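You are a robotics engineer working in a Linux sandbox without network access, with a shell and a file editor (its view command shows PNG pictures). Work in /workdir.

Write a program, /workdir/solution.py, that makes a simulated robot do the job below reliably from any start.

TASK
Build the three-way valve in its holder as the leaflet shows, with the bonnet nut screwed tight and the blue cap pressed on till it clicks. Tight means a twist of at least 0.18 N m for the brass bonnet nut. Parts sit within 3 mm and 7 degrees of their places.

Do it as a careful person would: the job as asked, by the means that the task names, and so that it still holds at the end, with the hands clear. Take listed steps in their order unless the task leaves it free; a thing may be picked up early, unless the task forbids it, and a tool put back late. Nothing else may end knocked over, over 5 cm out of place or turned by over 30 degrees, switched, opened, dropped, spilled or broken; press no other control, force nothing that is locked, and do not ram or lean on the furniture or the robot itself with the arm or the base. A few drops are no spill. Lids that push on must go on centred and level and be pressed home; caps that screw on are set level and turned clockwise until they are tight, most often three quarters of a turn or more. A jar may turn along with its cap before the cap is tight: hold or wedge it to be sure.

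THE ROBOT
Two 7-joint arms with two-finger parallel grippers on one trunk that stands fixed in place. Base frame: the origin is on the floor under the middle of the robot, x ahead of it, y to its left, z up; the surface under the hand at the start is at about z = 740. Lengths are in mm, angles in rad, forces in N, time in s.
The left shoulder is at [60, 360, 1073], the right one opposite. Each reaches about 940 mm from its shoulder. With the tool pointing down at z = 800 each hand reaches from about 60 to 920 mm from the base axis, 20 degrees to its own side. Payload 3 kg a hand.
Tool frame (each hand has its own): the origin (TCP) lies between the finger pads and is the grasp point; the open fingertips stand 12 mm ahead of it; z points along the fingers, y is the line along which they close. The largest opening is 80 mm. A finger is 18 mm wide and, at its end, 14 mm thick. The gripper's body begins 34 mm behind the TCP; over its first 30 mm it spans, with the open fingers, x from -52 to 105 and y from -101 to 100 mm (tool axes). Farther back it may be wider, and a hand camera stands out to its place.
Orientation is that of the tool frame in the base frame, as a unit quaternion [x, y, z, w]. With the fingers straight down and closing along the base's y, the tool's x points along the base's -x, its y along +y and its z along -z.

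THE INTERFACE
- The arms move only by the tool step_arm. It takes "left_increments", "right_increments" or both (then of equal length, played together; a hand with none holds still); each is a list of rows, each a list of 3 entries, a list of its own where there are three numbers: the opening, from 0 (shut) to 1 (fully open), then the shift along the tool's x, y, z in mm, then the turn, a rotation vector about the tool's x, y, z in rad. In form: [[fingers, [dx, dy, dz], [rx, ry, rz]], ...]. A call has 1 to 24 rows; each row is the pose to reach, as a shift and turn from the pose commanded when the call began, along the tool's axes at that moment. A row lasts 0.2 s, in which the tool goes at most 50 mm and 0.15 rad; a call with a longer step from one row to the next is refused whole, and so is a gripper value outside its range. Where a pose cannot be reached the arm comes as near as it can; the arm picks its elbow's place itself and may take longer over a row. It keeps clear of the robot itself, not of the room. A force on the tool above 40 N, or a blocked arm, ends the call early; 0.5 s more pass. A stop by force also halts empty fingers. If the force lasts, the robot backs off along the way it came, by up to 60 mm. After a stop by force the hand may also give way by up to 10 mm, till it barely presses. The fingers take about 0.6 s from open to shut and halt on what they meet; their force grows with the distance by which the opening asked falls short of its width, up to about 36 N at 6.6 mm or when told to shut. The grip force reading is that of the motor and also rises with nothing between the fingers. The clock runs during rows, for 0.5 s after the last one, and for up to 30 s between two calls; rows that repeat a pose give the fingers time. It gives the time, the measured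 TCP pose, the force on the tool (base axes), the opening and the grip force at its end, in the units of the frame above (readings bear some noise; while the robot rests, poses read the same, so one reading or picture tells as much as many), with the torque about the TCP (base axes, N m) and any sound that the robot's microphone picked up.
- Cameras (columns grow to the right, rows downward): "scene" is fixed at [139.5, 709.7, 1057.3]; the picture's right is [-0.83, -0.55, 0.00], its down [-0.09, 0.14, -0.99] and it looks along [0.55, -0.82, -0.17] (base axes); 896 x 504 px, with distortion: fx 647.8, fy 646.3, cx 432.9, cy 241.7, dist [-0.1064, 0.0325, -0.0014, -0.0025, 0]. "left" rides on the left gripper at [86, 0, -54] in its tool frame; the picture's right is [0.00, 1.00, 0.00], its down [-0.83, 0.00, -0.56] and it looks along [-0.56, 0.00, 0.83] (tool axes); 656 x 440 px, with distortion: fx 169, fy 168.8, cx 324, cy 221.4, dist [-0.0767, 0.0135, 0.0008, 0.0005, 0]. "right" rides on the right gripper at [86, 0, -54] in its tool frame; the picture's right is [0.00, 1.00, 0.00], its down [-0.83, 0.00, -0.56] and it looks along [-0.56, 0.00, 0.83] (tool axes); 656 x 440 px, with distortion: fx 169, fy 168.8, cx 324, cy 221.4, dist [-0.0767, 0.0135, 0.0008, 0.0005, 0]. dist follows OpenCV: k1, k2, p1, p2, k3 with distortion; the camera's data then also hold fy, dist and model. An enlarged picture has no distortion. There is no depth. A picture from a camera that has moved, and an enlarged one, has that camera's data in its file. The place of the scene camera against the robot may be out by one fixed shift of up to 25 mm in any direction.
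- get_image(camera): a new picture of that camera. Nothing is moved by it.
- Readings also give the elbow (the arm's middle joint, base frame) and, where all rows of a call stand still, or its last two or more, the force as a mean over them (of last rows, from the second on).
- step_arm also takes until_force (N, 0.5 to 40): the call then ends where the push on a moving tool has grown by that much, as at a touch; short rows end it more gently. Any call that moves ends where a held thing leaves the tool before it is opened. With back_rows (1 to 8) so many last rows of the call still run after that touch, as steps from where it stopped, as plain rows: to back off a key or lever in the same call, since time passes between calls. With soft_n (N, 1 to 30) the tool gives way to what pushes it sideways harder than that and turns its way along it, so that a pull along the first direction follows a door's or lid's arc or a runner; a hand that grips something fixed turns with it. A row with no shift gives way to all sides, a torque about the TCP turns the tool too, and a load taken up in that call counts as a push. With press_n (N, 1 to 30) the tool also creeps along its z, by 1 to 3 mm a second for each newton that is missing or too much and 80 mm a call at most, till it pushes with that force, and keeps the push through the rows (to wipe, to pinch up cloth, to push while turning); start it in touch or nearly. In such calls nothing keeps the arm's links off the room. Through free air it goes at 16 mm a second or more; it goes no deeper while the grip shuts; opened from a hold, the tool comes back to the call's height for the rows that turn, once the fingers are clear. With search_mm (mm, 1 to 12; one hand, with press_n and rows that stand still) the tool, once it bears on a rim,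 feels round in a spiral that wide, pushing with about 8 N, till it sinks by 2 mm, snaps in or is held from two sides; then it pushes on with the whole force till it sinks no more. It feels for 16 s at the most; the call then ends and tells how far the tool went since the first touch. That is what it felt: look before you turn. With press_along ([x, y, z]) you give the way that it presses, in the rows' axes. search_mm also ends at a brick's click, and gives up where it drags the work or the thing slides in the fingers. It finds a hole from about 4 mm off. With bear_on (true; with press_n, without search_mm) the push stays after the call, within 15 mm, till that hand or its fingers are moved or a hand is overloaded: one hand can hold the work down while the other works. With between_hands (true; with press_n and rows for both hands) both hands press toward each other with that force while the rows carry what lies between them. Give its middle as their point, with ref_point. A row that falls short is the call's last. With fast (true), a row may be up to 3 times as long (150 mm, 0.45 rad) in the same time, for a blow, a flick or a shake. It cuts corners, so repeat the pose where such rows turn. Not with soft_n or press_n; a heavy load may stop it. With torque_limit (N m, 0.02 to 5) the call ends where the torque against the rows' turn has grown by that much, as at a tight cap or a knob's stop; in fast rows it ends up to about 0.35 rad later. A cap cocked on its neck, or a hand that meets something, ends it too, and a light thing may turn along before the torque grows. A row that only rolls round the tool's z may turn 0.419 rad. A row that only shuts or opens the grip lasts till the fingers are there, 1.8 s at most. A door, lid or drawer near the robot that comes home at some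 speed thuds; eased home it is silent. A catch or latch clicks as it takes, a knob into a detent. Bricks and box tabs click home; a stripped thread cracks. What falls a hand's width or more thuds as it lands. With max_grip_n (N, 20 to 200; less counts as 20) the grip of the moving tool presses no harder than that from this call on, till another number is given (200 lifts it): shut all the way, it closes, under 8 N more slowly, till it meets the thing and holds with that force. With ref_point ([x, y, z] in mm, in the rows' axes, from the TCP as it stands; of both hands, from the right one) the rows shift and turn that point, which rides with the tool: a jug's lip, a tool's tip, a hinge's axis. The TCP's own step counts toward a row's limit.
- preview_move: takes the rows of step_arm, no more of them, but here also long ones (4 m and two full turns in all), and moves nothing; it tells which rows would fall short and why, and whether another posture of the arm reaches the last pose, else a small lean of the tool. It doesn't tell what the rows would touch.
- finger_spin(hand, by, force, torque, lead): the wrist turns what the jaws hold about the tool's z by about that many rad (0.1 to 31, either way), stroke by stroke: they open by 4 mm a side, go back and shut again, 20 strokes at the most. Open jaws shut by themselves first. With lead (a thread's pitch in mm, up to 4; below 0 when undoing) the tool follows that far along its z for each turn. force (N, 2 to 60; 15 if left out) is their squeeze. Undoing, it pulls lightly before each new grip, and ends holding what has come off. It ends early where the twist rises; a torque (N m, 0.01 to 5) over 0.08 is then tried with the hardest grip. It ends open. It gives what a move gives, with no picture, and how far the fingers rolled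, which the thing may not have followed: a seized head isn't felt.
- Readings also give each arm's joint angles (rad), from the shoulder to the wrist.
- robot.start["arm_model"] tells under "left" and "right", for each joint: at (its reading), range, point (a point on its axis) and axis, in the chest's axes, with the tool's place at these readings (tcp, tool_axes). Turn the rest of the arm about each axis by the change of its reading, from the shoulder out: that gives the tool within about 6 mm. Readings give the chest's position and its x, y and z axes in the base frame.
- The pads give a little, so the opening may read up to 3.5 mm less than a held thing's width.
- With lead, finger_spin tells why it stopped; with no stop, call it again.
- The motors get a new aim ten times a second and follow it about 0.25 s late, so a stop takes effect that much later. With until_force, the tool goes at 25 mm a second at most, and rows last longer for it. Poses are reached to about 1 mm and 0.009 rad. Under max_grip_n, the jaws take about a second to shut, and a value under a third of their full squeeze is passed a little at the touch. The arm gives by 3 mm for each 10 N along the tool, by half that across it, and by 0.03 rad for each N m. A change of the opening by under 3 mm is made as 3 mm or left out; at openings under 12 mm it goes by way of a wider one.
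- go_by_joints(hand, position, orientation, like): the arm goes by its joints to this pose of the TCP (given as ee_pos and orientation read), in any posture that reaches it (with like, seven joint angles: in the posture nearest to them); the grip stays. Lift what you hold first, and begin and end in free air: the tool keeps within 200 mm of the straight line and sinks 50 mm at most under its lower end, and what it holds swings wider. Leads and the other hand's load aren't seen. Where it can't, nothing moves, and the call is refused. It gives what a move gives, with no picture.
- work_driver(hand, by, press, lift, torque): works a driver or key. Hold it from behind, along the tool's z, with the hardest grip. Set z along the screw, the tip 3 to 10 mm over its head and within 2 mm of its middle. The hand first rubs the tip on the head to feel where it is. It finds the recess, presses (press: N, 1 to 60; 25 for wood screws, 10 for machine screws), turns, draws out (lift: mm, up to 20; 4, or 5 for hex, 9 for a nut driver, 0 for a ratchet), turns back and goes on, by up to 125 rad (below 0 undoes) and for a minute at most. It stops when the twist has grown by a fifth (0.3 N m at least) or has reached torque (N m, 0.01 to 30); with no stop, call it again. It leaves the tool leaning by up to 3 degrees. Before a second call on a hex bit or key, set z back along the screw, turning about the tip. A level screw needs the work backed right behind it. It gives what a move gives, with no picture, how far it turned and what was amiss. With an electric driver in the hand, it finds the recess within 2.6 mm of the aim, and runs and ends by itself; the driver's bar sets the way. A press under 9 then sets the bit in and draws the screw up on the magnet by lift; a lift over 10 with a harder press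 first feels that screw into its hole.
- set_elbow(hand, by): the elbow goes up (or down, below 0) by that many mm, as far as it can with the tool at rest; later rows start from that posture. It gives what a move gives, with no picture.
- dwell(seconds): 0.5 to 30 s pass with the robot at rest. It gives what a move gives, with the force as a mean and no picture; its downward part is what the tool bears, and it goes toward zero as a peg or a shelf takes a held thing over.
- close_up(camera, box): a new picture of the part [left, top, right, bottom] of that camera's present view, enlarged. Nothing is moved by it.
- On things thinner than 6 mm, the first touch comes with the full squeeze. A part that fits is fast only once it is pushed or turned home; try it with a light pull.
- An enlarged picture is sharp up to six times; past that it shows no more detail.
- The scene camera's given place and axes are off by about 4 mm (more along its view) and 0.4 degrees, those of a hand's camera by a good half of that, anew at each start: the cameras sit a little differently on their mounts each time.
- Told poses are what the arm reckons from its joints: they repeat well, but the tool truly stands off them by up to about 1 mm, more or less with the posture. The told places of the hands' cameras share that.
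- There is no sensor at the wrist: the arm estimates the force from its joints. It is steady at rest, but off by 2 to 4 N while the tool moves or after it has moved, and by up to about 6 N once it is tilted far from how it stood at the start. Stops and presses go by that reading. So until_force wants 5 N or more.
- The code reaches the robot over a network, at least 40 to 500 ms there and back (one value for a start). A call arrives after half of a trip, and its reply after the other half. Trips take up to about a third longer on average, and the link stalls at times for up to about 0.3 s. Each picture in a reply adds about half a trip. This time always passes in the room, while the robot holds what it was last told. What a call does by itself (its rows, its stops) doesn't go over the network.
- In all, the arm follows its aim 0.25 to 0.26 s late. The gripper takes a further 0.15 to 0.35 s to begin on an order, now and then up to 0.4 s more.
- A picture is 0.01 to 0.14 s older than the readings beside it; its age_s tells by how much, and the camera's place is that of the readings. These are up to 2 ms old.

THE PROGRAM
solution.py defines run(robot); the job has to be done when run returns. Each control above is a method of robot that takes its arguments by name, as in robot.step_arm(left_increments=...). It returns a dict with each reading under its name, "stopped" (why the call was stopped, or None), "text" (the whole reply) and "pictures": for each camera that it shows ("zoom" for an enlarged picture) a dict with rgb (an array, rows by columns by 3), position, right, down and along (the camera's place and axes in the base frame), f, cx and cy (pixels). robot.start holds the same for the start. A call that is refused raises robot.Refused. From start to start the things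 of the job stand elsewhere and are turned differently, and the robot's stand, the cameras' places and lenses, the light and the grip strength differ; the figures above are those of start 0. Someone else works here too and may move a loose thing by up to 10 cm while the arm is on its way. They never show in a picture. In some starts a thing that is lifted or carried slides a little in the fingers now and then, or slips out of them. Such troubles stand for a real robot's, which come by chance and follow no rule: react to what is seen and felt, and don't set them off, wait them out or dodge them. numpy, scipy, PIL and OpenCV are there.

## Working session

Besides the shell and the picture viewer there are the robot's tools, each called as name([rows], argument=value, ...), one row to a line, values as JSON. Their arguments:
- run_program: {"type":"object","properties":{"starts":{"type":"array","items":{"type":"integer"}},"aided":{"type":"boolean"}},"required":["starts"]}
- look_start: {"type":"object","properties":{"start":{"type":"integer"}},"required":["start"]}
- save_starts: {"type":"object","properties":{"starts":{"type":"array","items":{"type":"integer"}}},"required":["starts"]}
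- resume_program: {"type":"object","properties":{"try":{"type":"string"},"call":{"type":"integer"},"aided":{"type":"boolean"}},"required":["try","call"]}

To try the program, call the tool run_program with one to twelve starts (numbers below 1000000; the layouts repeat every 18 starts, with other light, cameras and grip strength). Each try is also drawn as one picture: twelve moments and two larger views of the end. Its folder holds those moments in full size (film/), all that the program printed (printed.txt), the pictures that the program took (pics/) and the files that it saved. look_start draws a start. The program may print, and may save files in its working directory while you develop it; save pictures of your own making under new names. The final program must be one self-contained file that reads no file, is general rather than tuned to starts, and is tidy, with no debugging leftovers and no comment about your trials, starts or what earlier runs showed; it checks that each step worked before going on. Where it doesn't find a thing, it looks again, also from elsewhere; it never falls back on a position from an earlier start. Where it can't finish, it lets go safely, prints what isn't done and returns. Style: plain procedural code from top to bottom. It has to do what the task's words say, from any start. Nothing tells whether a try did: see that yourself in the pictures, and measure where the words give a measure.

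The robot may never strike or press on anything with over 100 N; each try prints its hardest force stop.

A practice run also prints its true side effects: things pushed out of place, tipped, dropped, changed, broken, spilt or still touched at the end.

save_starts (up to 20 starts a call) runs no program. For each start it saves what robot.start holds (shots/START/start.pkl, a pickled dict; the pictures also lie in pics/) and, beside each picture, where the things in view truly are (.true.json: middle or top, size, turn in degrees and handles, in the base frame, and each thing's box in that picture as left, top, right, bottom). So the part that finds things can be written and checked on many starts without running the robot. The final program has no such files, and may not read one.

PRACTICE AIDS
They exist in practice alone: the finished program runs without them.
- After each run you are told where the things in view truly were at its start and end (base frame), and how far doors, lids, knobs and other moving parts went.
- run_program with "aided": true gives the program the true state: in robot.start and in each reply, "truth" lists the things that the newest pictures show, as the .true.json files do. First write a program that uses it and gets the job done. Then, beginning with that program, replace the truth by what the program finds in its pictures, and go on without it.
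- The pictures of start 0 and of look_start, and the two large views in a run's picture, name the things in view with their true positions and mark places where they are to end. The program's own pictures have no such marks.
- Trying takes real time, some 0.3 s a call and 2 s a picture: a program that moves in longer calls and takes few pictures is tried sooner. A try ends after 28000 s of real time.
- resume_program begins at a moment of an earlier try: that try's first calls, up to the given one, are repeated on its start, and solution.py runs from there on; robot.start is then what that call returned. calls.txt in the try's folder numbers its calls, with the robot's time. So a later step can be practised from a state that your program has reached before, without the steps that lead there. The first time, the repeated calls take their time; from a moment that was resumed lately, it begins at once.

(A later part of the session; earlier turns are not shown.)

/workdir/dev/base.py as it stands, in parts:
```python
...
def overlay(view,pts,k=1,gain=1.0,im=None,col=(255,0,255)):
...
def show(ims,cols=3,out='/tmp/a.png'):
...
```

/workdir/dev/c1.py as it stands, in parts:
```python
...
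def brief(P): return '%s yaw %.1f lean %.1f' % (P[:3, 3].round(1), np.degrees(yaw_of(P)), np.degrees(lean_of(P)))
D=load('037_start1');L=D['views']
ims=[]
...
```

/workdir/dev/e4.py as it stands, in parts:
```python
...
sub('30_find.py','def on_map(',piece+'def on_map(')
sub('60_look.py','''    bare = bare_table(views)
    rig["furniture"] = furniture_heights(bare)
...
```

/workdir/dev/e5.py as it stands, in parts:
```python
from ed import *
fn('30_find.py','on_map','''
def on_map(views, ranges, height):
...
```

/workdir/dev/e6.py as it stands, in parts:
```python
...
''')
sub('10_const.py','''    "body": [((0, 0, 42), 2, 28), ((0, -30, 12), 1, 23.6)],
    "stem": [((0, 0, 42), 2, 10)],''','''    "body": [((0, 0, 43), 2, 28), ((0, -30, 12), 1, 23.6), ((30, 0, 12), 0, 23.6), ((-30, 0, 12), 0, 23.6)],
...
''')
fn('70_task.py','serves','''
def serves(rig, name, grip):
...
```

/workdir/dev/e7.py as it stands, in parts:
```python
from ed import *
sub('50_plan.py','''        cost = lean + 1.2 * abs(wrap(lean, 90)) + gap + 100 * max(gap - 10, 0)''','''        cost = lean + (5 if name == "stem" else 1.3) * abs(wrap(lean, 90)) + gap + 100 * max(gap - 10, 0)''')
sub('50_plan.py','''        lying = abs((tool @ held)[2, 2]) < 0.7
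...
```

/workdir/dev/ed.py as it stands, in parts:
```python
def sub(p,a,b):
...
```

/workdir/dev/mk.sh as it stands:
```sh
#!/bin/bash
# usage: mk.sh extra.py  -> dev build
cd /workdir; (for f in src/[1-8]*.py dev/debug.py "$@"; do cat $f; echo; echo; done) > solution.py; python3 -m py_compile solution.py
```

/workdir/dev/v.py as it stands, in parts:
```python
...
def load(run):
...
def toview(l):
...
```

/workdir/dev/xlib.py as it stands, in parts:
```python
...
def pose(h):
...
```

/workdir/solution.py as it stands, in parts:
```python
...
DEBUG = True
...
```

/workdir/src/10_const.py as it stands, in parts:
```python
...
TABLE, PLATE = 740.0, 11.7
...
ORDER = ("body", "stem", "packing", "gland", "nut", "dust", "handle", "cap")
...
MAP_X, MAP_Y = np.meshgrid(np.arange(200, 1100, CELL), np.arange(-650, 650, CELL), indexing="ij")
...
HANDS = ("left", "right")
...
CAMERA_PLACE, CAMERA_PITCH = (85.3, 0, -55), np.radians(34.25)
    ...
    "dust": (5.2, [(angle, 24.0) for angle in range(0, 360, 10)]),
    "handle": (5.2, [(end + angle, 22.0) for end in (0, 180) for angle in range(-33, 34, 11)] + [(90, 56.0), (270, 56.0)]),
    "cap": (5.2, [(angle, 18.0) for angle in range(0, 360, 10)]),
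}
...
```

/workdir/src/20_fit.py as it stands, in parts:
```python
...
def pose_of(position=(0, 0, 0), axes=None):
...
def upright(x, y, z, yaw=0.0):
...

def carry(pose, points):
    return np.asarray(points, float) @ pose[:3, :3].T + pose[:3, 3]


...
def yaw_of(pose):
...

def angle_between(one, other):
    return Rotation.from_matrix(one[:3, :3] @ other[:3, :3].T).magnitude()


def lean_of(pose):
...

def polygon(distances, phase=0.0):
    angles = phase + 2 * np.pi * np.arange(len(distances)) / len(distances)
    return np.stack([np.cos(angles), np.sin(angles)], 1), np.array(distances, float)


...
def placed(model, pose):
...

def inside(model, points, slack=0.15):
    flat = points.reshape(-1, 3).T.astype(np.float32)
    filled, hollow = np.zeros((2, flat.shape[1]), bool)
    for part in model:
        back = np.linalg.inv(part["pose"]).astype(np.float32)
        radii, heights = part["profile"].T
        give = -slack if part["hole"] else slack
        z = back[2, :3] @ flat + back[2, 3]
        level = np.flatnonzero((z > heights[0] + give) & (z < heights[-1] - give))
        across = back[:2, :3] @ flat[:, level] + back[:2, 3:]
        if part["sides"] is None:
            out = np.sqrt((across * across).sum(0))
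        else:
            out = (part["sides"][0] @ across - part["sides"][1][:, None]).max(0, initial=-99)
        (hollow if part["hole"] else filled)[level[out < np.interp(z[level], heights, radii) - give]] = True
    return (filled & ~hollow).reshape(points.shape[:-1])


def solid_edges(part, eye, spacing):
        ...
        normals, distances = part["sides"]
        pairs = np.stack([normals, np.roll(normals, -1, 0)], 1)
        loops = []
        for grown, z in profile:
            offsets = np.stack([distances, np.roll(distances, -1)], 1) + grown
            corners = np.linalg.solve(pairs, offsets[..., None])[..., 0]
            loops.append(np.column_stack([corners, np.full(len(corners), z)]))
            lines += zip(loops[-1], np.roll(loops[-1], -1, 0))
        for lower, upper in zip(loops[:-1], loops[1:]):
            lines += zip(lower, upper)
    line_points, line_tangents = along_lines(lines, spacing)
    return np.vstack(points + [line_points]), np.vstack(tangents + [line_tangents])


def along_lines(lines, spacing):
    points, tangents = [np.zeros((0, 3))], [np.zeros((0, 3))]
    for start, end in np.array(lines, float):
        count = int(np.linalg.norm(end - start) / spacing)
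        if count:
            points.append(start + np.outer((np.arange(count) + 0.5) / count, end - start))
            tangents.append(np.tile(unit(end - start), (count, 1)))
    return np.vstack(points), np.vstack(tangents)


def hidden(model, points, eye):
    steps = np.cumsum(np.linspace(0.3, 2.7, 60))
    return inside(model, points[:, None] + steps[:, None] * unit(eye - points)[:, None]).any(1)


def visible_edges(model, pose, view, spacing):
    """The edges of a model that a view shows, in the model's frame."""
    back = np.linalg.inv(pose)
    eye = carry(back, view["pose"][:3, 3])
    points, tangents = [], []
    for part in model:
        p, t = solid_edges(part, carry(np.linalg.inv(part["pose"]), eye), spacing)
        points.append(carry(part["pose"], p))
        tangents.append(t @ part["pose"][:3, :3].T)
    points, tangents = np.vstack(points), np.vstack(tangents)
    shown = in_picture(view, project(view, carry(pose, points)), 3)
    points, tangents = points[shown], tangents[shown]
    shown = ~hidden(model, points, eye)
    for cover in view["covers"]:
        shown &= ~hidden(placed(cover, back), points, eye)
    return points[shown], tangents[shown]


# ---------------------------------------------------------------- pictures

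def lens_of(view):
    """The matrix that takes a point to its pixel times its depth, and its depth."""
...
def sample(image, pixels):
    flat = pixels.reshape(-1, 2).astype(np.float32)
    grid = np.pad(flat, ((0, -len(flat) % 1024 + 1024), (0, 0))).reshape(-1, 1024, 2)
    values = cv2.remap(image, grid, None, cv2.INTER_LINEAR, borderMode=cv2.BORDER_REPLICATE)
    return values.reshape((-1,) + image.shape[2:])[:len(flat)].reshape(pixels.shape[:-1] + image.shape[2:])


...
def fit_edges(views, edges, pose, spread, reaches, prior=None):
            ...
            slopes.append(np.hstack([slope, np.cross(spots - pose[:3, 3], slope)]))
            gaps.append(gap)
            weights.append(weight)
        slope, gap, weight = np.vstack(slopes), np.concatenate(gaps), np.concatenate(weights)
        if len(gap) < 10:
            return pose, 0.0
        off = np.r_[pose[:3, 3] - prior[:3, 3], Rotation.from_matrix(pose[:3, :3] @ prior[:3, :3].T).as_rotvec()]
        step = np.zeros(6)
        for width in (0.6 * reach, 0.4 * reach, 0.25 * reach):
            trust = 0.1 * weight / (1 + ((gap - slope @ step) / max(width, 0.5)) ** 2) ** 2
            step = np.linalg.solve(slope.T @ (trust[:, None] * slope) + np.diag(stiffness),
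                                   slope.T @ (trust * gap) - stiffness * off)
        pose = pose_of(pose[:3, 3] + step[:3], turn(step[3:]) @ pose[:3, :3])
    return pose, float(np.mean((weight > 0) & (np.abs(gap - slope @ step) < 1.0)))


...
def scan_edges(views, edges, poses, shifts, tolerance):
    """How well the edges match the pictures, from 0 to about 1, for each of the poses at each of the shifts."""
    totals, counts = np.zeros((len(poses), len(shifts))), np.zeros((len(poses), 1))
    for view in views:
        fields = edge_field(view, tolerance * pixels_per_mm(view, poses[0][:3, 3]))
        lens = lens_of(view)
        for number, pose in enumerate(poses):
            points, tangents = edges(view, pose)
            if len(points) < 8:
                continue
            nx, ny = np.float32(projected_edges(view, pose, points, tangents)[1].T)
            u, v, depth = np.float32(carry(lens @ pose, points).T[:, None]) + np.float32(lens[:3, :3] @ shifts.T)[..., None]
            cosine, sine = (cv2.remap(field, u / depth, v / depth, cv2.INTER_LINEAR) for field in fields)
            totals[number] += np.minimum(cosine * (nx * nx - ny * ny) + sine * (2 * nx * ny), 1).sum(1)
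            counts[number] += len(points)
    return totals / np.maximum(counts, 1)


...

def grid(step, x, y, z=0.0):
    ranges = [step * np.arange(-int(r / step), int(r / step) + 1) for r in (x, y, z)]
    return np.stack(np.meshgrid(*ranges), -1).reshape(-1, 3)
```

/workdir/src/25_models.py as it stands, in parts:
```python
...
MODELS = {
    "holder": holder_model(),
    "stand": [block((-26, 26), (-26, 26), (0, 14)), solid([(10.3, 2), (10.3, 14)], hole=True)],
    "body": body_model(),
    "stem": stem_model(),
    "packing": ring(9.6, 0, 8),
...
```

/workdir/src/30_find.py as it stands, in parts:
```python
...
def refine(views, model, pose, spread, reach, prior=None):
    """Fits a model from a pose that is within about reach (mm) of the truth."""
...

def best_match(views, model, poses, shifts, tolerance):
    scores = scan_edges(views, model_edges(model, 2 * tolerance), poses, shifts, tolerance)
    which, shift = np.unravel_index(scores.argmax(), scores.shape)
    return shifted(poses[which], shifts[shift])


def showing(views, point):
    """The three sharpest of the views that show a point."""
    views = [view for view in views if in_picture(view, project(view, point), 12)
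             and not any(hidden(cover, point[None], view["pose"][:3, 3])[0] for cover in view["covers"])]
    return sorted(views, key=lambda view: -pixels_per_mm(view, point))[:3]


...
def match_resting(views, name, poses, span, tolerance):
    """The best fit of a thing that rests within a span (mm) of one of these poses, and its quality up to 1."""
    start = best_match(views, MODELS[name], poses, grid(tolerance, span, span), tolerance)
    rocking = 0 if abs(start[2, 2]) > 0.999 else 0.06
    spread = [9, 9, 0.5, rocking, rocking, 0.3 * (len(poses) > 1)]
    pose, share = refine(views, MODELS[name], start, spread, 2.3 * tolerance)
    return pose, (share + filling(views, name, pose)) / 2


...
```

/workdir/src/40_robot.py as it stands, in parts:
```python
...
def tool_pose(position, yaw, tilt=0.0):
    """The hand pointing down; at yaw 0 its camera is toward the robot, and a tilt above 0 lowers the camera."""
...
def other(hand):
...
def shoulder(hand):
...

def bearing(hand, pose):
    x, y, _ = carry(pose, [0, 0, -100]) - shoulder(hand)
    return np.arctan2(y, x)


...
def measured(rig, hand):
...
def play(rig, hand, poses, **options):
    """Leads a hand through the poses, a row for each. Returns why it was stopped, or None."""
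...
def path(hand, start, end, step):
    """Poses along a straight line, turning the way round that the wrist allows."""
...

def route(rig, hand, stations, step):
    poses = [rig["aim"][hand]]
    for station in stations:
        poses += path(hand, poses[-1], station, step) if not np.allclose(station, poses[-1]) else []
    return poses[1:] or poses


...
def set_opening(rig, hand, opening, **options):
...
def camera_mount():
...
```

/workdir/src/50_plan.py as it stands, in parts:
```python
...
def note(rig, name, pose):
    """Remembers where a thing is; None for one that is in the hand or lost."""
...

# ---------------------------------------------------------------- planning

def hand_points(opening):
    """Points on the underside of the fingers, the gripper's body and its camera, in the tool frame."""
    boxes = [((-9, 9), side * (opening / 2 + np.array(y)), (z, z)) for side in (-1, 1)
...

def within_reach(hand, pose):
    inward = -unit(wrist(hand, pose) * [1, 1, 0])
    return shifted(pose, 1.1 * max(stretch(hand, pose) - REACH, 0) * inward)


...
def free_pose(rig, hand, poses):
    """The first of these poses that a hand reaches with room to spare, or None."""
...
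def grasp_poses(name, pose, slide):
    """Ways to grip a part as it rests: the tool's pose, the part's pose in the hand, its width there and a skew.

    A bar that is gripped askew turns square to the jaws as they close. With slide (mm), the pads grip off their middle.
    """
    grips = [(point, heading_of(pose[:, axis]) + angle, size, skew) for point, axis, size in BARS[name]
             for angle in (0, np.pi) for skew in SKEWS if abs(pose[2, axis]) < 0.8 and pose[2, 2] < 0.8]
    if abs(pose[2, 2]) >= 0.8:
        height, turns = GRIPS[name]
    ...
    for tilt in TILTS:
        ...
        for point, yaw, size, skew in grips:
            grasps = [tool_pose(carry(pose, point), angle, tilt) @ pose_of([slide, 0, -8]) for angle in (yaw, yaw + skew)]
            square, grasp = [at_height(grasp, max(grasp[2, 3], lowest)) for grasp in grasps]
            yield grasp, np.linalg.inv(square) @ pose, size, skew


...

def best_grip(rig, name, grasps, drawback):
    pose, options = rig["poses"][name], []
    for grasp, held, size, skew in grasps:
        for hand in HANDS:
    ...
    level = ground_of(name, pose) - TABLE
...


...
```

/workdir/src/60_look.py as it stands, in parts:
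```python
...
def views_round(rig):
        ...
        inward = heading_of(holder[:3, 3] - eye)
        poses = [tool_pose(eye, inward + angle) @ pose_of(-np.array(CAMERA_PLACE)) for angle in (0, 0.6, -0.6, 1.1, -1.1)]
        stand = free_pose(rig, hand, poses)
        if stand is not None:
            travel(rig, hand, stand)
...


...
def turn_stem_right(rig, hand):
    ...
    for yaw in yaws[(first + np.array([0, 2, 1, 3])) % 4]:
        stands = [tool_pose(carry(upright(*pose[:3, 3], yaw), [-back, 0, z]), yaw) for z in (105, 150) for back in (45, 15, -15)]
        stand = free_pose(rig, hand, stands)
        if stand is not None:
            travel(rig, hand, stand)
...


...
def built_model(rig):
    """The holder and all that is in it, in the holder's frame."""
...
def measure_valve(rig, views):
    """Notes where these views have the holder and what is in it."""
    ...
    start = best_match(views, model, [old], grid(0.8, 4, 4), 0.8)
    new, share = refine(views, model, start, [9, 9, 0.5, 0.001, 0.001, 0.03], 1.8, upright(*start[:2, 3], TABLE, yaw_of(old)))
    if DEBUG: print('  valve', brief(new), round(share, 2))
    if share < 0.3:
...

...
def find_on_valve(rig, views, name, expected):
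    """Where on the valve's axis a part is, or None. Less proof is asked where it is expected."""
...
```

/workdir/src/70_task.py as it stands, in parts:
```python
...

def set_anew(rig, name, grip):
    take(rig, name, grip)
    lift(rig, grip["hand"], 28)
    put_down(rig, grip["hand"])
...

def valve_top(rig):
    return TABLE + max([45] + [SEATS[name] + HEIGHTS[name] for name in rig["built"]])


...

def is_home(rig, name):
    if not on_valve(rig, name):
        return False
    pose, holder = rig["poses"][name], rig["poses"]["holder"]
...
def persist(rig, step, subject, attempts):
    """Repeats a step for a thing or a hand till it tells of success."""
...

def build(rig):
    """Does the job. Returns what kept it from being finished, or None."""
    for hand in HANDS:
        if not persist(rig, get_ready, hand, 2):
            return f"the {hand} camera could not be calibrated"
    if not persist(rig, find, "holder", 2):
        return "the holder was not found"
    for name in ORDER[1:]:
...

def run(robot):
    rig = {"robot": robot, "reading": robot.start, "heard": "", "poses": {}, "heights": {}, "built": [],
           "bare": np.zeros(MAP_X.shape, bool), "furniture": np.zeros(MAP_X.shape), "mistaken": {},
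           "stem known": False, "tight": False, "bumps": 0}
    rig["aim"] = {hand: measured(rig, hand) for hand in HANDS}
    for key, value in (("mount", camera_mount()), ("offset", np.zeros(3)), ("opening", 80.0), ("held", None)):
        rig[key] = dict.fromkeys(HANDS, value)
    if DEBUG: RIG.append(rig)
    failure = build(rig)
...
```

View /tmp/a.png

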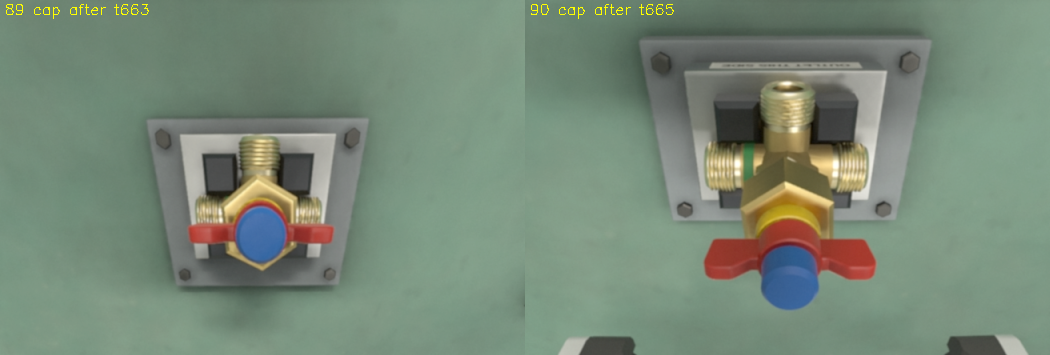

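```bash
cd /workdir; export OMP_NUM_THREADS=1 OPENBLAS_NUM_THREADS=1; grep -E "valve|built|lowered" runs/035_start48/printed.txt | cut -c1-160; cd dev;  cat > c3.py <<'E'
from v import *
import __main__, base
def brief(P): return '%s yaw %.1f lean %.1f' % (P[:3, 3].round(1), np.degrees(yaw_of(P)), np.degrees(lean_of(P)))
base.brief=brief; base.DEBUG=True
D=load('035_start48');L=D['views']
rig=dict(poses=dict(D['rig']['poses']),built=list(ORDER[:-1]),heights={})
rig['poses'].pop('cap',None)
views=[toview(L[i]) for i in (89,90)]
measure_valve(rig,views)
p=find_on_valve(rig,views,'cap',True)
H=rig['poses']['holder'];ims=[]
for v in views:
    im=overlay(v,carry(H,visible_edges(built_model(rig),H,v,.8)[0]),1.2,1.3)
    ims.append(overlay(v,carry(p,visible_edges(MODELS['cap'],p,v,.8)[0]),1.2,im=im,col=(255,255,0)))
show(ims,2)
E
python3 c3.py
```

```text
  valve [548.9  19.9 739.3] yaw -89.7 lean 0.0 0.79
  lowered body short 0.3 off [ 0.9 -0.8]
  valve [549.1  19.6 739.6] yaw -89.8 lean 0.0 0.66
  on valve body [ 0.6 -0.7 -0.2] yaw -0.5 lean 0.5 [0.58]
  valve [549.5  19.8 738.9] yaw -89.8 lean 0.0 0.75
  built body [ 0.6 -0.7 30.8] yaw -0.3 lean 0.5 0.63
  lowered stem short -6.0 off [-0. -0.]
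  valve [549.3  19.5 739.5] yaw -89.8 lean 0.0 0.66
  on valve stem [0.5 0.2 0.6] yaw -0.7 lean 0.2 [0.56]
  valve [549.   20.2 739.3] yaw -90.0 lean 0.0 0.78
  built stem [ 1.2 -0.  47.6] yaw -0.7 lean 0.1 0.75
  lowered packing short 0.6 off [0.8 0.5]
  valve [548.8  20.1 739.3] yaw -90.0 lean 0.0 0.7
  on valve packing [-0.6  0.7 -0.1] yaw -0.0 lean 0.0 [0.72]
  valve [549.   19.3 739.3] yaw -89.8 lean 0.0 0.61
  built stem [ 1.1  0.1 47.6] yaw -0.7 lean 0.1 0.33
  lowered gland short 0.2 off [1.  0.3]
  valve [549.   19.6 739.1] yaw -89.8 lean 0.0 0.57
  on valve gland [-0.2  0.5  0. ] yaw -0.0 lean 0.1 [0.68]
  valve [549.   20.1 739.5] yaw -90.1 lean 0.0 0.57
  built stem [ 1.1  0.2 47.6] yaw -0.5 lean 0.1 0.66
  lowered nut short 3.6 off [ 0.1 -0.2]
  valve [548.8  20.3 739.3] yaw -90.0 lean 0.0 0.63
  on valve nut [-0.5 -0.4  0.4] yaw 4.0 lean 0.2 [0.91]
  valve [549.2  19.9 738.9] yaw -89.8 lean 0.0 0.61
  built stem [ 0.9  0.1 47.6] yaw -0.6 lean 0.3 0.61
  lowered dust short 0.6 off [ 0.3 -0.2]
  valve [548.9  19.8 739.7] yaw -89.7 lean 0.0 0.59
  on valve dust [ 0.1  0.4 -0.6] yaw -0.0 lean 0.1 [0.68]
  valve [548.4  20.5 739.6] yaw -89.9 lean 0.0 0.73
  built stem [ 0.9  0.  47.6] yaw -0.5 lean 0.3 0.57
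  lowered handle short -0.3 off [0.5 0.6]
  valve [548.9  20.2 739.4] yaw -90.0 lean 0.0 0.63
  on valve handle [-0.5 -0.4 -0. ] yaw -0.2 lean 0.2 [0.82]
  valve [548.8  19.5 739. ] yaw -89.8 lean 0.0 0.6
  built stem [ 0.8  0.1 47.6] yaw -0.5 lean 0.3 0.58
  lowered cap short -1.8 off [ 0.7 -0.4]
  valve [549.1  20.  740.2] yaw -89.8 lean 0.0 0.5
  on valve cap [-0.5  0.2 -0.5] yaw 0.0 lean 0.3 [0.59, 0.46]
The valve is built.
  valve [549.1  20.  740.2] yaw -89.8 lean 0.0 0.5
  on valve cap [-0.5  0.2 -0.5] yaw 0.0 lean 0.3 [0.6, 0.35]
```

View /tmp/a.png

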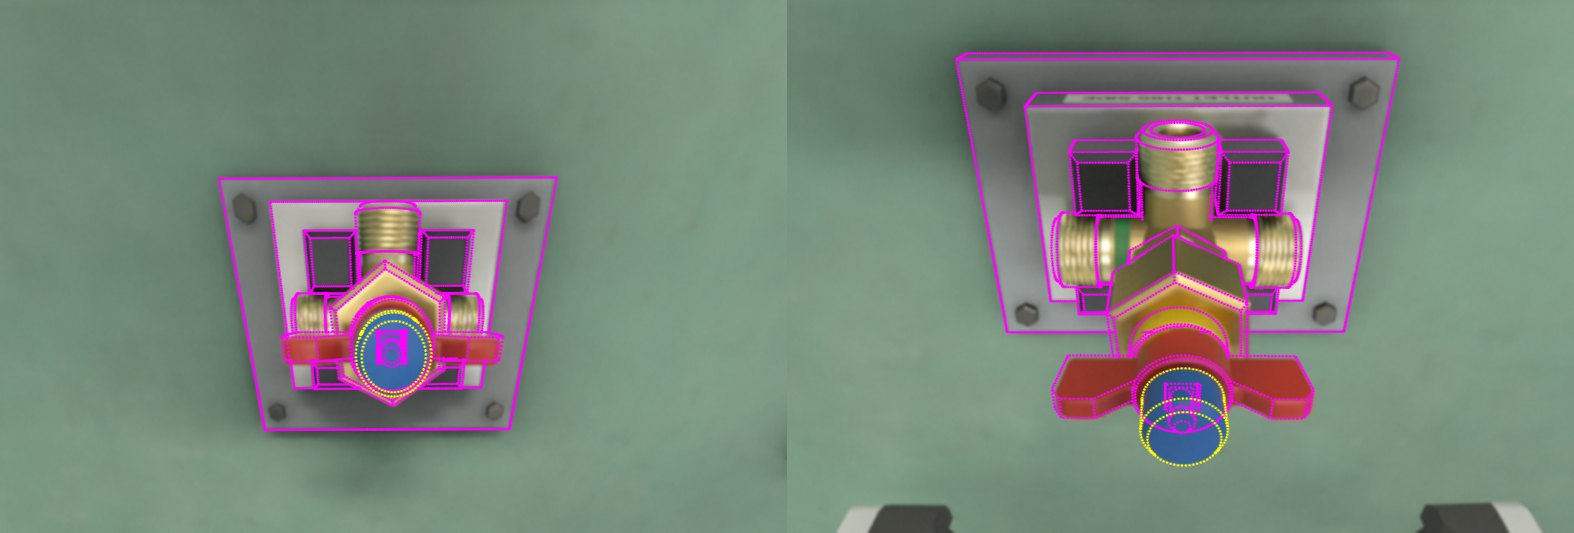

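```bash
cd /workdir; export OMP_NUM_THREADS=1 OPENBLAS_NUM_THREADS=1; grep -E " 7(2|3|4)[0-9]\.[0-9] s" runs/037_start1/calls.txt; cd dev; python3 - <<'E'
from v import *
D=load('037_start1');r=D['rig']
s="STATE = "+repr({k:{n:p.round(5).tolist() for n,p in r[k].items()} for k in ('mount','poses')})+'''
def build(rig):
    rig['mount'] = {k: np.array(v) for k, v in STATE['mount'].items()}
    for k, v in STATE['poses'].items(): note(rig, k, np.array(v))
    rig['built'] = list(ORDER[:-1]); rig['table'] = np.ones(MAP_X.shape, bool)
    return None if persist(rig, install, 'cap', 3) else 'cap'
'''
open('x_cock.py','w').write(s);print(list(r['poses']))
E
cd ..; dev/mk.sh dev/x_cock.py
```

```text
297 724.0 s step_arm
298 724.3 s close_up
299 726.5 s step_arm
300 726.8 s close_up
301 729.6 s close_up
302 731.7 s step_arm
303 734.0 s step_arm
304 734.3 s close_up
305 736.7 s step_arm
306 737.0 s close_up
307 741.6 s step_arm
308 742.0 s close_up
309 746.4 s step_arm
310 746.6 s close_up
['holder', 'body', 'stem', 'packing', 'gland', 'nut', 'dust', 'handle', 'stand']
```

resume_program(try="037_start1", call=306)

```text
start 1: the program ran to its end; ended at 768 s after 13 calls; force stops 0; side effects: none; picture: runs/038_start1/film.png
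truly, at the start (base frame, mm): green-marked valve body middle [621.0, 152.0, 765.0], turned -5.0 degrees; steel valve stem middle [773.0, 116.0, 778.0], turned -98.0 degrees; white packing ring middle [519.0, 194.0, 744.0], turned -170.0 degrees; black steel gland middle [814.0, -18.0, 746.0], turned 107.0 degrees; yellow dust ring middle [630.0, -131.0, 744.0], turned -107.0 degrees; red wing handle middle [725.0, -264.0, 748.0], turned -78.0 degrees; brass bonnet nut middle [623.0, -57.0, 751.0], turned -157.0 degrees; blue stem cap middle [730.0, 143.0, 746.0], turned 143.0 degrees; plug stand middle [750.0, 300.0, 747.0], turned -90.0 degrees
truly, at the end (base frame, mm): green-marked valve body middle [688.0, 21.0, 795.0], turned -90.0 degrees; steel valve stem middle [700.0, 21.0, 824.0], turned -90.0 degrees; white packing ring middle [700.0, 21.0, 814.0], turned 170.0 degrees; black steel gland middle [700.0, 21.0, 824.0], turned 100.0 degrees; yellow dust ring middle [700.0, 21.0, 838.0], turned -96.0 degrees; red wing handle middle [700.0, 21.0, 850.0], turned 89.0 degrees; brass bonnet nut middle [700.0, 21.0, 823.0], turned -180.0 degrees; blue stem cap middle [700.0, 21.0, 861.0], turned 79.0 degrees
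                                                                                                                                                                                                                                                                                                                                                                                                                                                                                                                                                                                                                                                                                                                                                                                                                                                                                                                                                                                                                                                                                                                                                                                                                                                                                                                                                                                                                                                                                                                                                                                                                                                                                                                                                                                                                                                                                                                                                                                                                                                                                                                                                                                                                                                                                                                                                                                                                                                                                                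                                                                                                  =
```

```bash
cd /workdir; cut -c1-170 runs/038_start1/printed.txt
```

```text
  valve [700.1  19.7 739.1] yaw -90.0 lean 0.0 0.63
  on valve cap [-0.4  0.4  3.8] yaw -0.0 lean 24.6 [0.85]
  t752 l {'until_force': 26} [701.2, 18.7, 878.6] F [-0.6, 2.3, 17.3] w 0.0 ['heard: snap']
  valve [700.1  19.7 739. ] yaw -90.0 lean 0.0 0.6
  on valve cap [-1.3  0.   0.5] yaw 0.0 lean 0.0 [0.93]
The valve is built.
=                                                                                                                                                                         
```

```bash
cd /workdir; cat > dev/final.py <<'E'
import glob,re,ast,sys
parts=[]
for f in sorted(glob.glob('/workdir/src/[1-8]*.py')):
    lines=[l for l in open(f).read().split('\n') if not l.strip().startswith('if DEBUG')]
    parts.append('\n'.join(lines).strip('\n'))
s='\n\n\n'.join(parts)+'\n'
assert 'DEBUG' not in s
out=sys.argv[1] if len(sys.argv)>1 else '/workdir/solution.py'
open(out,'w').write(s)
tree=ast.parse(s)
names=[n.id for n in ast.walk(tree) if isinstance(n,ast.Name) and isinstance(n.ctx,ast.Load)]
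for n in tree.body:
    ds=[n.name] if isinstance(n,(ast.FunctionDef,ast.ClassDef)) else [t.id for t in ast.walk(n) if isinstance(t,ast.Name) and isinstance(t.ctx,ast.Store)] if isinstance(n,ast.Assign) else []
    for d in ds:
        if d not in names and d!='run': print('unused',d)
for n in ast.walk(tree):
    if isinstance(n,ast.FunctionDef):
        loads={x.id for x in ast.walk(n) if isinstance(x,ast.Name) and isinstance(x.ctx,ast.Load)}
        stores={x.id for x in ast.walk(n) if isinstance(x,ast.Name) and isinstance(x.ctx,ast.Store)}|{a.arg for a in n.args.args}
        for d in stores-loads-{'_'}: print('unused local',n.name,d)
        tops={t.name for t in tree.body if isinstance(t,ast.FunctionDef)}
        for d in stores&tops: print('shadows',n.name,d)
for i,l in enumerate(s.split('\n'),1):
    if len(l)>120: print('long',i,len(l),l.strip()[:70])
print(s.count('\n'),'lines',len(s),'chars')
E
python3 dev/final.py /tmp/final.py; python3 -m pyflakes /tmp/final.py 2>&1 | head; grep -n "set_opening(" /tmp/final.py
```

```text
shadows angle_between other
shadows solid_edges lower
shadows visible_edges cover
shadows sample grid
shadows fit_edges width
shadows showing cover
shadows match_resting rocking
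long 70 123 "handle": (5.2, [(end + angle, 22.0) for end in (0, 180) for angle in 
long 381 124 u, v, depth = np.float32(carry(lens @ pose, points).T[:, None]) + np.f
long 987 122 grasps = [tool_pose(carry(pose, point), angle, tilt) @ pose_of([slide,
long 1117 122 poses = [tool_pose(eye, inward + angle) @ pose_of(-np.array(CAMERA_PLA
long 1188 129 stands = [tool_pose(carry(upright(*pose[:3, 3], yaw), [-back, 0, z]), 
long 1230 126 new, share = refine(views, model, start, [9, 9, 0.5, 0.001, 0.001, 0.0
1700 lines 78494 chars
python3.13: No module named pyflakes
776:def set_opening(rig, hand, opening, **options):
829:        set_opening(rig, hand, opening)
830:        set_opening(rig, hand, opening)
1388:    set_opening(rig, hand, 0)
1390:        set_opening(rig, hand, grip["opening"])
1413:    set_opening(rig, hand, min(width(rig, hand) + 12, 80))
1517:        set_opening(rig, hand, 48)
```

```bash
cd /workdir; cp -r src /tmp/src_before_tidy; python3 - <<'E'
import sys;sys.path.insert(0,'dev')
from ed import *
sub('20_fit.py','''def angle_between(one, other):
    return Rotation.from_matrix(one[:3, :3] @ other[:3, :3].T).magnitude()''','''def angle_between(first, second):
    return Rotation.from_matrix(first[:3, :3] @ second[:3, :3].T).magnitude()''')
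sub('20_fit.py','''        for lower, upper in zip(loops[:-1], loops[1:]):
            lines += zip(lower, upper)''','''        for below, above in zip(loops[:-1], loops[1:]):
            lines += zip(below, above)''')
sub('20_fit.py','''    for cover in view["covers"]:
        shown &= ~hidden(placed(cover, back), points, eye)''','''    for screen in view["covers"]:
        shown &= ~hidden(placed(screen, back), points, eye)''')
sub('20_fit.py','''    flat = pixels.reshape(-1, 2).astype(np.float32)
    grid = np.pad(flat, ((0, -len(flat) % 1024 + 1024), (0, 0))).reshape(-1, 1024, 2)
    values = cv2.remap(image, grid, None''','''    """The image's values at any array of pixels."""
    flat = pixels.reshape(-1, 2).astype(np.float32)
    rows = np.pad(flat, ((0, -len(flat) % 1024 + 1024), (0, 0))).reshape(-1, 1024, 2)
    values = cv2.remap(image, rows, None''')
sub('20_fit.py','''        for width in (0.6 * reach, 0.4 * reach, 0.25 * reach):
            trust = 0.1 * weight / (1 + ((gap - slope @ step) / max(width, 0.5)) ** 2) ** 2''','''        for scale in (0.6 * reach, 0.4 * reach, 0.25 * reach):
            trust = 0.1 * weight / (1 + ((gap - slope @ step) / max(scale, 0.5)) ** 2) ** 2''')
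sub('20_fit.py','''        lens = lens_of(view)
''','''        lens = lens_of(view)
        moves = np.float32(lens[:3, :3] @ shifts.T)[..., None]
''')
sub('20_fit.py','''np.float32(carry(lens @ pose, points).T[:, None]) + np.float32(lens[:3, :3] @ shifts.T)[..., None]''','''np.float32(carry(lens @ pose, points).T[:, None]) + moves''')
sub('20_fit.py','''def inside(model, points, slack=0.15):
''','''def inside(model, points, slack=0.15):
    """Which of the points lie in a model, deeper than the slack."""
''')
sub('20_fit.py','''def hidden(model, points, eye):
''','''def hidden(model, points, eye):
    """Which of the points a model hides from the eye."""
''')
sub('20_fit.py','''def along_lines(lines, spacing):
''','''def along_lines(lines, spacing):
    """Points and directions along straight lines, each given by its two ends."""
''')
sub('20_fit.py','''def polygon(distances, phase=0.0):
    angles = phase + 2 * np.pi''','''def polygon(distances):
    """The normals of evenly turned sides, and how far each stands from the axis."""
    angles = 2 * np.pi''')
sub('20_fit.py','''def grid(step, x, y, z=0.0):
''','''def grid(step, x, y, z=0.0):
    """Shifts by whole steps, up to x, y and z to both sides."""
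''')
sub('20_fit.py','''def carry(pose, points):
''','''def carry(pose, points):
    """Points that are given in a pose's own frame, in the frame that the pose is given in."""
''')
sub('20_fit.py','''# ---------------------------------------------------------------- pictures
''','''# ---------------------------------------------------------------- pictures
# A view is a dict: its "image", the camera's "pose", "f" and "centre", and the models that hide things ("covers").
''')
sub('30_find.py','''not any(hidden(cover, point[None], view["pose"][:3, 3])[0] for cover in view["covers"])]''','''not any(hidden(screen, point[None], view["pose"][:3, 3])[0] for screen in view["covers"])]''')
sub('30_find.py','''    rocking = 0 if abs(start[2, 2]) > 0.999 else 0.06
    spread = [9, 9, 0.5, rocking, rocking,''','''    give = 0 if abs(start[2, 2]) > 0.999 else 0.06
    spread = [9, 9, 0.5, give, give,''')
sub('30_find.py','''def best_match(views, model, poses, shifts, tolerance):
''','''def best_match(views, model, poses, shifts, tolerance):
    """That one of the poses, at that one of the shifts, at which a model's edges match best."""
''')
sub('10_const.py','''    "handle": (5.2, [(end + angle, 22.0) for end in (0, 180) for angle in range(-33, 34, 11)] + [(90, 56.0), (270, 56.0)]),''','''    "handle": (5.2, [(end + angle, 22.0) for end in (0, 180) for angle in range(-33, 34, 11)]
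               + [(90, 56.0), (270, 56.0)]),''')
sub('50_plan.py','''            grasps = [tool_pose(carry(pose, point), angle, tilt) @ pose_of([slide, 0, -8]) for angle in (yaw, yaw + skew)]
''','''            grasps = [tool_pose(carry(pose, point), yaw + angle, tilt) @ pose_of([slide, 0, -8]) for angle in (0, skew)]
''')
sub('50_plan.py','''def best_grip(rig, name, grasps, drawback):
''','''def best_grip(rig, name, grasps, drawback):
    """The cheapest of these grasps that a hand reaches and has room for, or None."""
''')
sub('50_plan.py','''# ---------------------------------------------------------------- planning
''','''# ---------------------------------------------------------------- planning
# A grip is a dict: the "hand", the tool's pose ("grasp"), the part's pose in the tool frame ("held"), the part's
# width between the pads ("size") and the "opening" to come down with.
''')
sub('50_plan.py','''def within_reach(hand, pose):
''','''def within_reach(hand, pose):
    """The pose, drawn toward the shoulder if it lies too far out."""
''')
sub('60_look.py','''        poses = [tool_pose(eye, inward + angle) @ pose_of(-np.array(CAMERA_PLACE)) for angle in (0, 0.6, -0.6, 1.1, -1.1)]
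        stand = free_pose(rig, hand, poses)
''','''        stand = free_pose(rig, hand, [tool_pose(eye, inward + angle) @ pose_of(-np.array(CAMERA_PLACE))
                                      for angle in (0, 0.6, -0.6, 1.1, -1.1)])
''')
sub('60_look.py','''        stands = [tool_pose(carry(upright(*pose[:3, 3], yaw), [-back, 0, z]), yaw) for z in (105, 150) for back in (45, 15, -15)]
        stand = free_pose(rig, hand, stands)
''','''        stand = free_pose(rig, hand, [tool_pose(carry(upright(*pose[:3, 3], yaw), [-back, 0, z]), yaw)
                                      for z in (105, 150) for back in (45, 15, -15)])
''')
sub('60_look.py','''    new, share = refine(views, model, start, [9, 9, 0.5, 0.001, 0.001, 0.03], 1.8, upright(*start[:2, 3], TABLE, yaw_of(old)))
''','''    level = upright(*start[:2, 3], TABLE, yaw_of(old))
    new, share = refine(views, model, start, [9, 9, 0.5, 0.001, 0.001, 0.03], 1.8, level)
''')
sub('40_robot.py','''def set_opening(rig, hand, opening, **options):
    rig["opening"][hand] = float(opening)
    play(rig, hand, [rig["aim"][hand]] * 3, **options)
''','''def set_opening(rig, hand, opening):
    rig["opening"][hand] = float(opening)
    play(rig, hand, [rig["aim"][hand]] * 3)
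''')
sub('40_robot.py','''        set_opening(rig, hand, opening)
        set_opening(rig, hand, opening)
''','''        for _ in range(2):  # the second time lets the fingers come to rest
            set_opening(rig, hand, opening)
''')
sub('40_robot.py','''def bearing(hand, pose):
''','''def bearing(hand, pose):
    """The direction in which a hand stands from its shoulder."""
''')
sub('40_robot.py','''def route(rig, hand, stations, step):
''','''def route(rig, hand, stations, step):
    """Poses from where a hand is by way of the stations."""
''')
sub('70_task.py','''def run(robot):
    rig = {"robot": robot, "reading": robot.start, "heard": "", "poses": {}, "heights": {}, "built": [],
           "bare": np.zeros(MAP_X.shape, bool), "furniture": np.zeros(MAP_X.shape), "mistaken": {},
           "stem known": False, "tight": False, "bumps": 0}
    rig["aim"] = {hand: measured(rig, hand) for hand in HANDS}
    for key, value in (("mount", camera_mount()), ("offset", np.zeros(3)), ("opening", 80.0), ("held", None)):
        rig[key] = dict.fromkeys(HANDS, value)
''','''def new_rig(robot):
    """All that the program knows of the robot and the table, as it stands at the beginning."""
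    rig = {
        "robot": robot,
        "reading": robot.start,                         # the newest reply
        "heard": "",                                    # all sounds so far
        "bumps": 0,                                     # how often an arm has met something
        "mount": dict.fromkeys(HANDS, camera_mount()),  # the camera's pose in the tool frame
        "offset": dict.fromkeys(HANDS, np.zeros(3)),    # the tool's place by its pictures, less that by its readings
        "opening": dict.fromkeys(HANDS, 80.0),          # the opening asked for
        "held": dict.fromkeys(HANDS),                   # the name of a held part and its pose in the tool frame
        "poses": {},                                    # the things whose places are known
        "heights": {},                                  # their maps of heights
        "mistaken": {},                                 # for a part, a map of how often it was looked for in vain
        "bare": np.zeros(MAP_X.shape, bool),            # the cells seen as bare table
        "table": np.zeros(MAP_X.shape, bool),           # the cells where loose things can be
        "furniture": np.zeros(MAP_X.shape),             # the map of large things' heights
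        "built": [],                                    # the parts that are in their seats
        "stem known": False,                            # whether it is known which way the stem's bores face
        "tight": False,                                 # whether the nut has withstood the twist
    }
    rig["aim"] = {hand: measured(rig, hand) for hand in HANDS}
    return rig


def run(robot):
    rig = new_rig(robot)
''')
sub('70_task.py','''def set_anew(rig, name, grip):
''','''def set_anew(rig, name, grip):
    """Takes a part and puts it down where and how it is handier."""
''')
sub('70_task.py','''def is_home(rig, name):
''','''def is_home(rig, name):
    """Whether a part was seen in its seat, turned the right way, and is fast if it has to be."""
''')
sub('70_task.py','''def valve_top(rig):
''','''def valve_top(rig):
    """The height of the highest point of what is built so far."""
''')
E
grep -n "polygon(" src/*.py | grep -v "def "; python3 dev/final.py /tmp/final.py; sed -n 1,112p /tmp/final.py | head -5
```

```text
src/20_fit.py:70:    return solid(profile, polygon([x[1], y[1], -x[0], -y[0]]))
src/25_models.py:21:    model = [solid([(13.8, 0.5), (13.8, 28)]), solid([(0, 28), (0, 35.2), (-0.8, 36)], polygon([13.75] * 6)),
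src/25_models.py:33:            solid([(0, 54.5), (0, 65.4), (-0.9, 66.3)], polygon([3.5] * 4)),
src/25_models.py:39:    hub = [solid([(11, 0.3), (11, 11.4), (10.4, 12)]), solid([(0, 0), (0, 12)], polygon([3.8] * 4), hole=True)]
src/25_models.py:50:    "nut": [solid([(0, 0), (0, 20.3), (-1.7, 22)], polygon([17] * 6)),
1741 lines 81284 chars
"""Builds the three-way valve in its holder.

The hand cameras are calibrated on the fingers, and all things are located by fitting solid models to the
edges in the pictures. Each part is measured on the table, in the hand and in its place.
Lengths are in mm, angles in rad, forces in N; poses are 4 x 4 matrices.
```

```bash
cd /workdir; python3 dev/final.py; python3 -m py_compile solution.py
```

```text
1741 lines 81284 chars
```

run_program(starts=[100,101,102,103,104,105])

```text
start 100: the program ran to its end; ended at 540 s after 254 calls; force stops 0; side effects: none; picture: runs/039_start100/film.png
truly, at the start (base frame, mm): green-marked valve body middle [647.0, 150.0, 765.0], turned 138.0 degrees; steel valve stem middle [513.0, 141.0, 778.0], turned -40.0 degrees; white packing ring middle [523.0, -106.0, 744.0], turned 32.0 degrees; black steel gland middle [521.0, 244.0, 746.0], turned -53.0 degrees; yellow dust ring middle [651.0, -297.0, 744.0], turned 51.0 degrees; red wing handle middle [412.0, -161.0, 748.0], turned 93.0 degrees; brass bonnet nut middle [674.0, -135.0, 751.0], turned 1.0 degrees; blue stem cap middle [597.0, -328.0, 746.0], turned 63.0 degrees; plug stand middle [600.0, 300.0, 747.0], turned -90.0 degrees; parts bin middle [910.0, -460.0, 802.0], turned -90.0 degrees
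truly, at the end (base frame, mm): green-marked valve body middle [538.0, 19.0, 795.0], turned -91.0 degrees; steel valve stem middle [550.0, 19.0, 824.0], turned -91.0 degrees; white packing ring middle [550.0, 19.0, 814.0], turned 19.0 degrees; black steel gland middle [550.0, 19.0, 824.0], turned -47.0 degrees; yellow dust ring middle [550.0, 19.0, 838.0], turned 41.0 degrees; red wing handle middle [550.0, 19.0, 850.0], turned 90.0 degrees; brass bonnet nut middle [550.0, 19.0, 823.0], turned -26.0 degrees; blue stem cap middle [550.0, 19.0, 861.0], turned 153.0 degrees; plug stand middle [600.0, 300.0, 747.0], turned -90.0 degrees
The valve is built.

start 101: the program ran to its end; ended at 713 s after 330 calls; force stops 0; side effects: none; picture: runs/039_start101/film.png
truly, at the start (base frame, mm): green-marked valve body middle [730.0, 168.0, 765.0], turned -22.0 degrees; steel valve stem middle [528.0, 138.0, 778.0], turned 20.0 degrees; white packing ring middle [424.0, 37.0, 744.0], turned 121.0 degrees; black steel gland middle [693.0, -35.0, 746.0], turned 146.0 degrees; yellow dust ring middle [744.0, 24.0, 744.0], turned 169.0 degrees; red wing handle middle [629.0, -183.0, 748.0], turned -64.0 degrees; brass bonnet nut middle [462.0, -313.0, 751.0], turned 124.0 degrees; blue stem cap middle [430.0, -93.0, 746.0], turned -163.0 degrees; plug stand middle [600.0, 250.0, 747.0], turned -90.0 degrees; parts bin middle [910.0, -510.0, 802.0], turned -90.0 degrees; leaflet middle [919.0, -39.0, 873.0], turned -90.0 degrees
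truly, at the end (base frame, mm): green-marked valve body middle [538.0, -31.0, 795.0], turned -91.0 degrees; steel valve stem middle [550.0, -31.0, 824.0], turned -91.0 degrees; white packing ring middle [550.0, -31.0, 814.0], turned 134.0 degrees; black steel gland middle [550.0, -31.0, 824.0], turned 133.0 degrees; yellow dust ring middle [550.0, -31.0, 838.0], turned 168.0 degrees; red wing handle middle [550.0, -31.0, 850.0], turned 89.0 degrees; brass bonnet nut middle [550.0, -31.0, 823.0], turned 94.0 degrees; blue stem cap middle [550.0, -31.0, 861.0], turned -113.0 degrees; plug stand middle [600.0, 250.0, 747.0], turned -90.0 degrees
Mishap: the gland has slipped out of the hand.
Mishap: the handle has slipped out of the hand.
Mishap: the fingers didn't close on the handle.
The valve is built.

start 102: the program ran to its end; ended at 631 s after 263 calls; force stops 0; side effects: none; picture: runs/039_start102/film.png
truly, at the start (base frame, mm): green-marked valve body middle [705.0, 232.0, 765.0], turned 136.0 degrees; steel valve stem middle [527.0, 188.0, 778.0], turned 166.0 degrees; white packing ring middle [642.0, -9.0, 744.0], turned -137.0 degrees; black steel gland middle [499.0, 119.0, 746.0], turned 139.0 degrees; yellow dust ring middle [606.0, -127.0, 744.0], turned -180.0 degrees; red wing handle middle [580.0, -223.0, 748.0], turned -68.0 degrees; brass bonnet nut middle [361.0, -98.0, 751.0], turned -177.0 degrees; blue stem cap middle [720.0, 103.0, 746.0], turned 96.0 degrees; plug stand middle [600.0, 300.0, 747.0], turned -90.0 degrees
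truly, at the end (base frame, mm): green-marked valve body middle [538.0, 21.0, 795.0], turned -89.0 degrees; steel valve stem middle [550.0, 21.0, 824.0], turned -89.0 degrees; white packing ring middle [550.0, 21.0, 814.0], turned -125.0 degrees; black steel gland middle [550.0, 21.0, 824.0], turned 127.0 degrees; yellow dust ring middle [550.0, 21.0, 838.0], turned -167.0 degrees; red wing handle middle [550.0, 21.0, 850.0], turned 90.0 degrees; brass bonnet nut middle [550.0, 21.0, 823.0], turned 157.0 degrees; blue stem cap middle [550.0, 21.0, 861.0], turned 27.0 degrees; plug stand middle [600.0, 300.0, 747.0], turned -90.0 degrees
The valve is built.

start 103: the program ran to its end; ended at 686 s after 291 calls; force stops 0; side effects: none; picture: runs/039_start103/film.png
truly, at the start (base frame, mm): green-marked valve body middle [746.0, 132.0, 765.0], turned 37.0 degrees; steel valve stem middle [477.0, 121.0, 778.0], turned -48.0 degrees; white packing ring middle [444.0, -53.0, 744.0], turned -101.0 degrees; black steel gland middle [479.0, 326.0, 746.0], turned 116.0 degrees; yellow dust ring middle [625.0, -297.0, 744.0], turned 126.0 degrees; red wing handle middle [465.0, -150.0, 748.0], turned 166.0 degrees; brass bonnet nut middle [749.0, 19.0, 751.0], turned 7.0 degrees; blue stem cap middle [743.0, -61.0, 746.0], turned 126.0 degrees; plug stand middle [650.0, 250.0, 747.0], turned -90.0 degrees
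truly, at the end (base frame, mm): green-marked valve body middle [588.0, -30.0, 795.0], turned -91.0 degrees; steel valve stem middle [600.0, -31.0, 824.0], turned -90.0 degrees; white packing ring middle [600.0, -31.0, 814.0], turned -114.0 degrees; black steel gland middle [600.0, -31.0, 824.0], turned 117.0 degrees; yellow dust ring middle [600.0, -31.0, 838.0], turned 120.0 degrees; red wing handle middle [600.0, -31.0, 850.0], turned -90.0 degrees; brass bonnet nut middle [600.0, -31.0, 823.0], turned -24.0 degrees; blue stem cap middle [600.0, -31.0, 861.0], turned -165.0 degrees; plug stand middle [650.0, 250.0, 747.0], turned -90.0 degrees
Mishap: the dust has slipped out of the hand.
The valve is built.

start 104: the program ran to its end; ended at 708 s after 334 calls; force stops 0; side effects: none; picture: runs/039_start104/film.png
truly, at the start (base frame, mm): green-marked valve body middle [512.0, -55.0, 765.0], turned -46.0 degrees; steel valve stem middle [518.0, 38.0, 778.0], turned 96.0 degrees; white packing ring middle [752.0, -39.0, 744.0], turned 36.0 degrees; black steel gland middle [596.0, 102.0, 746.0], turned -114.0 degrees; yellow dust ring middle [860.0, -35.0, 744.0], turned -99.0 degrees; red wing handle middle [681.0, -182.0, 748.0], turned 15.0 degrees; brass bonnet nut middle [741.0, -120.0, 751.0], turned 152.0 degrees; blue stem cap middle [855.0, -130.0, 746.0], turned -176.0 degrees; plug stand middle [700.0, 250.0, 747.0], turned -90.0 degrees
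truly, at the end (base frame, mm): green-marked valve body middle [638.0, -31.0, 795.0], turned -91.0 degrees; steel valve stem middle [650.0, -31.0, 824.0], turned -91.0 degrees; white packing ring middle [650.0, -31.0, 814.0], turned 45.0 degrees; black steel gland middle [650.0, -32.0, 824.0], turned -116.0 degrees; yellow dust ring middle [650.0, -31.0, 838.0], turned -144.0 degrees; red wing handle middle [650.0, -31.0, 850.0], turned 90.0 degrees; brass bonnet nut middle [650.0, -31.0, 823.0], turned 126.0 degrees; blue stem cap middle [650.0, -31.0, 861.0], turned -96.0 degrees; plug stand middle [700.0, 250.0, 747.0], turned -90.0 degrees
Mishap: the body can't be seen or got at where it was thought to be.
The valve is built.

start 105: the program ran to its end; ended at 748 s after 344 calls; force stops 0; side effects: none; picture: runs/039_start105/film.png
truly, at the start (base frame, mm): green-marked valve body middle [672.0, 211.0, 765.0], turned -36.0 degrees; steel valve stem middle [601.0, 31.0, 778.0], turned 128.0 degrees; white packing ring middle [516.0, 255.0, 744.0], turned 119.0 degrees; black steel gland middle [631.0, -117.0, 746.0], turned 112.0 degrees; yellow dust ring middle [678.0, -238.0, 744.0], turned -148.0 degrees; red wing handle middle [784.0, -109.0, 748.0], turned -176.0 degrees; brass bonnet nut middle [790.0, 95.0, 751.0], turned 163.0 degrees; blue stem cap middle [723.0, -279.0, 746.0], turned 170.0 degrees; plug stand middle [750.0, 300.0, 747.0], turned -90.0 degrees
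truly, at the end (base frame, mm): green-marked valve body middle [688.0, 19.0, 795.0], turned -91.0 degrees; steel valve stem middle [700.0, 19.0, 824.0], turned -90.0 degrees; white packing ring middle [700.0, 19.0, 814.0], turned 112.0 degrees; black steel gland middle [700.0, 18.0, 824.0], turned 121.0 degrees; yellow dust ring middle [700.0, 19.0, 838.0], turned -158.0 degrees; red wing handle middle [700.0, 19.0, 850.0], turned -90.0 degrees; brass bonnet nut middle [700.0, 19.0, 823.0], turned 122.0 degrees; blue stem cap middle [700.0, 19.0, 861.0], turned -111.0 degrees
Mishap: the packing has slipped out of the hand.
Mishap: the packing can't be seen or got at where it was thought to be.
Mishap: the nut has slipped out of the hand.
The valve is built.
```

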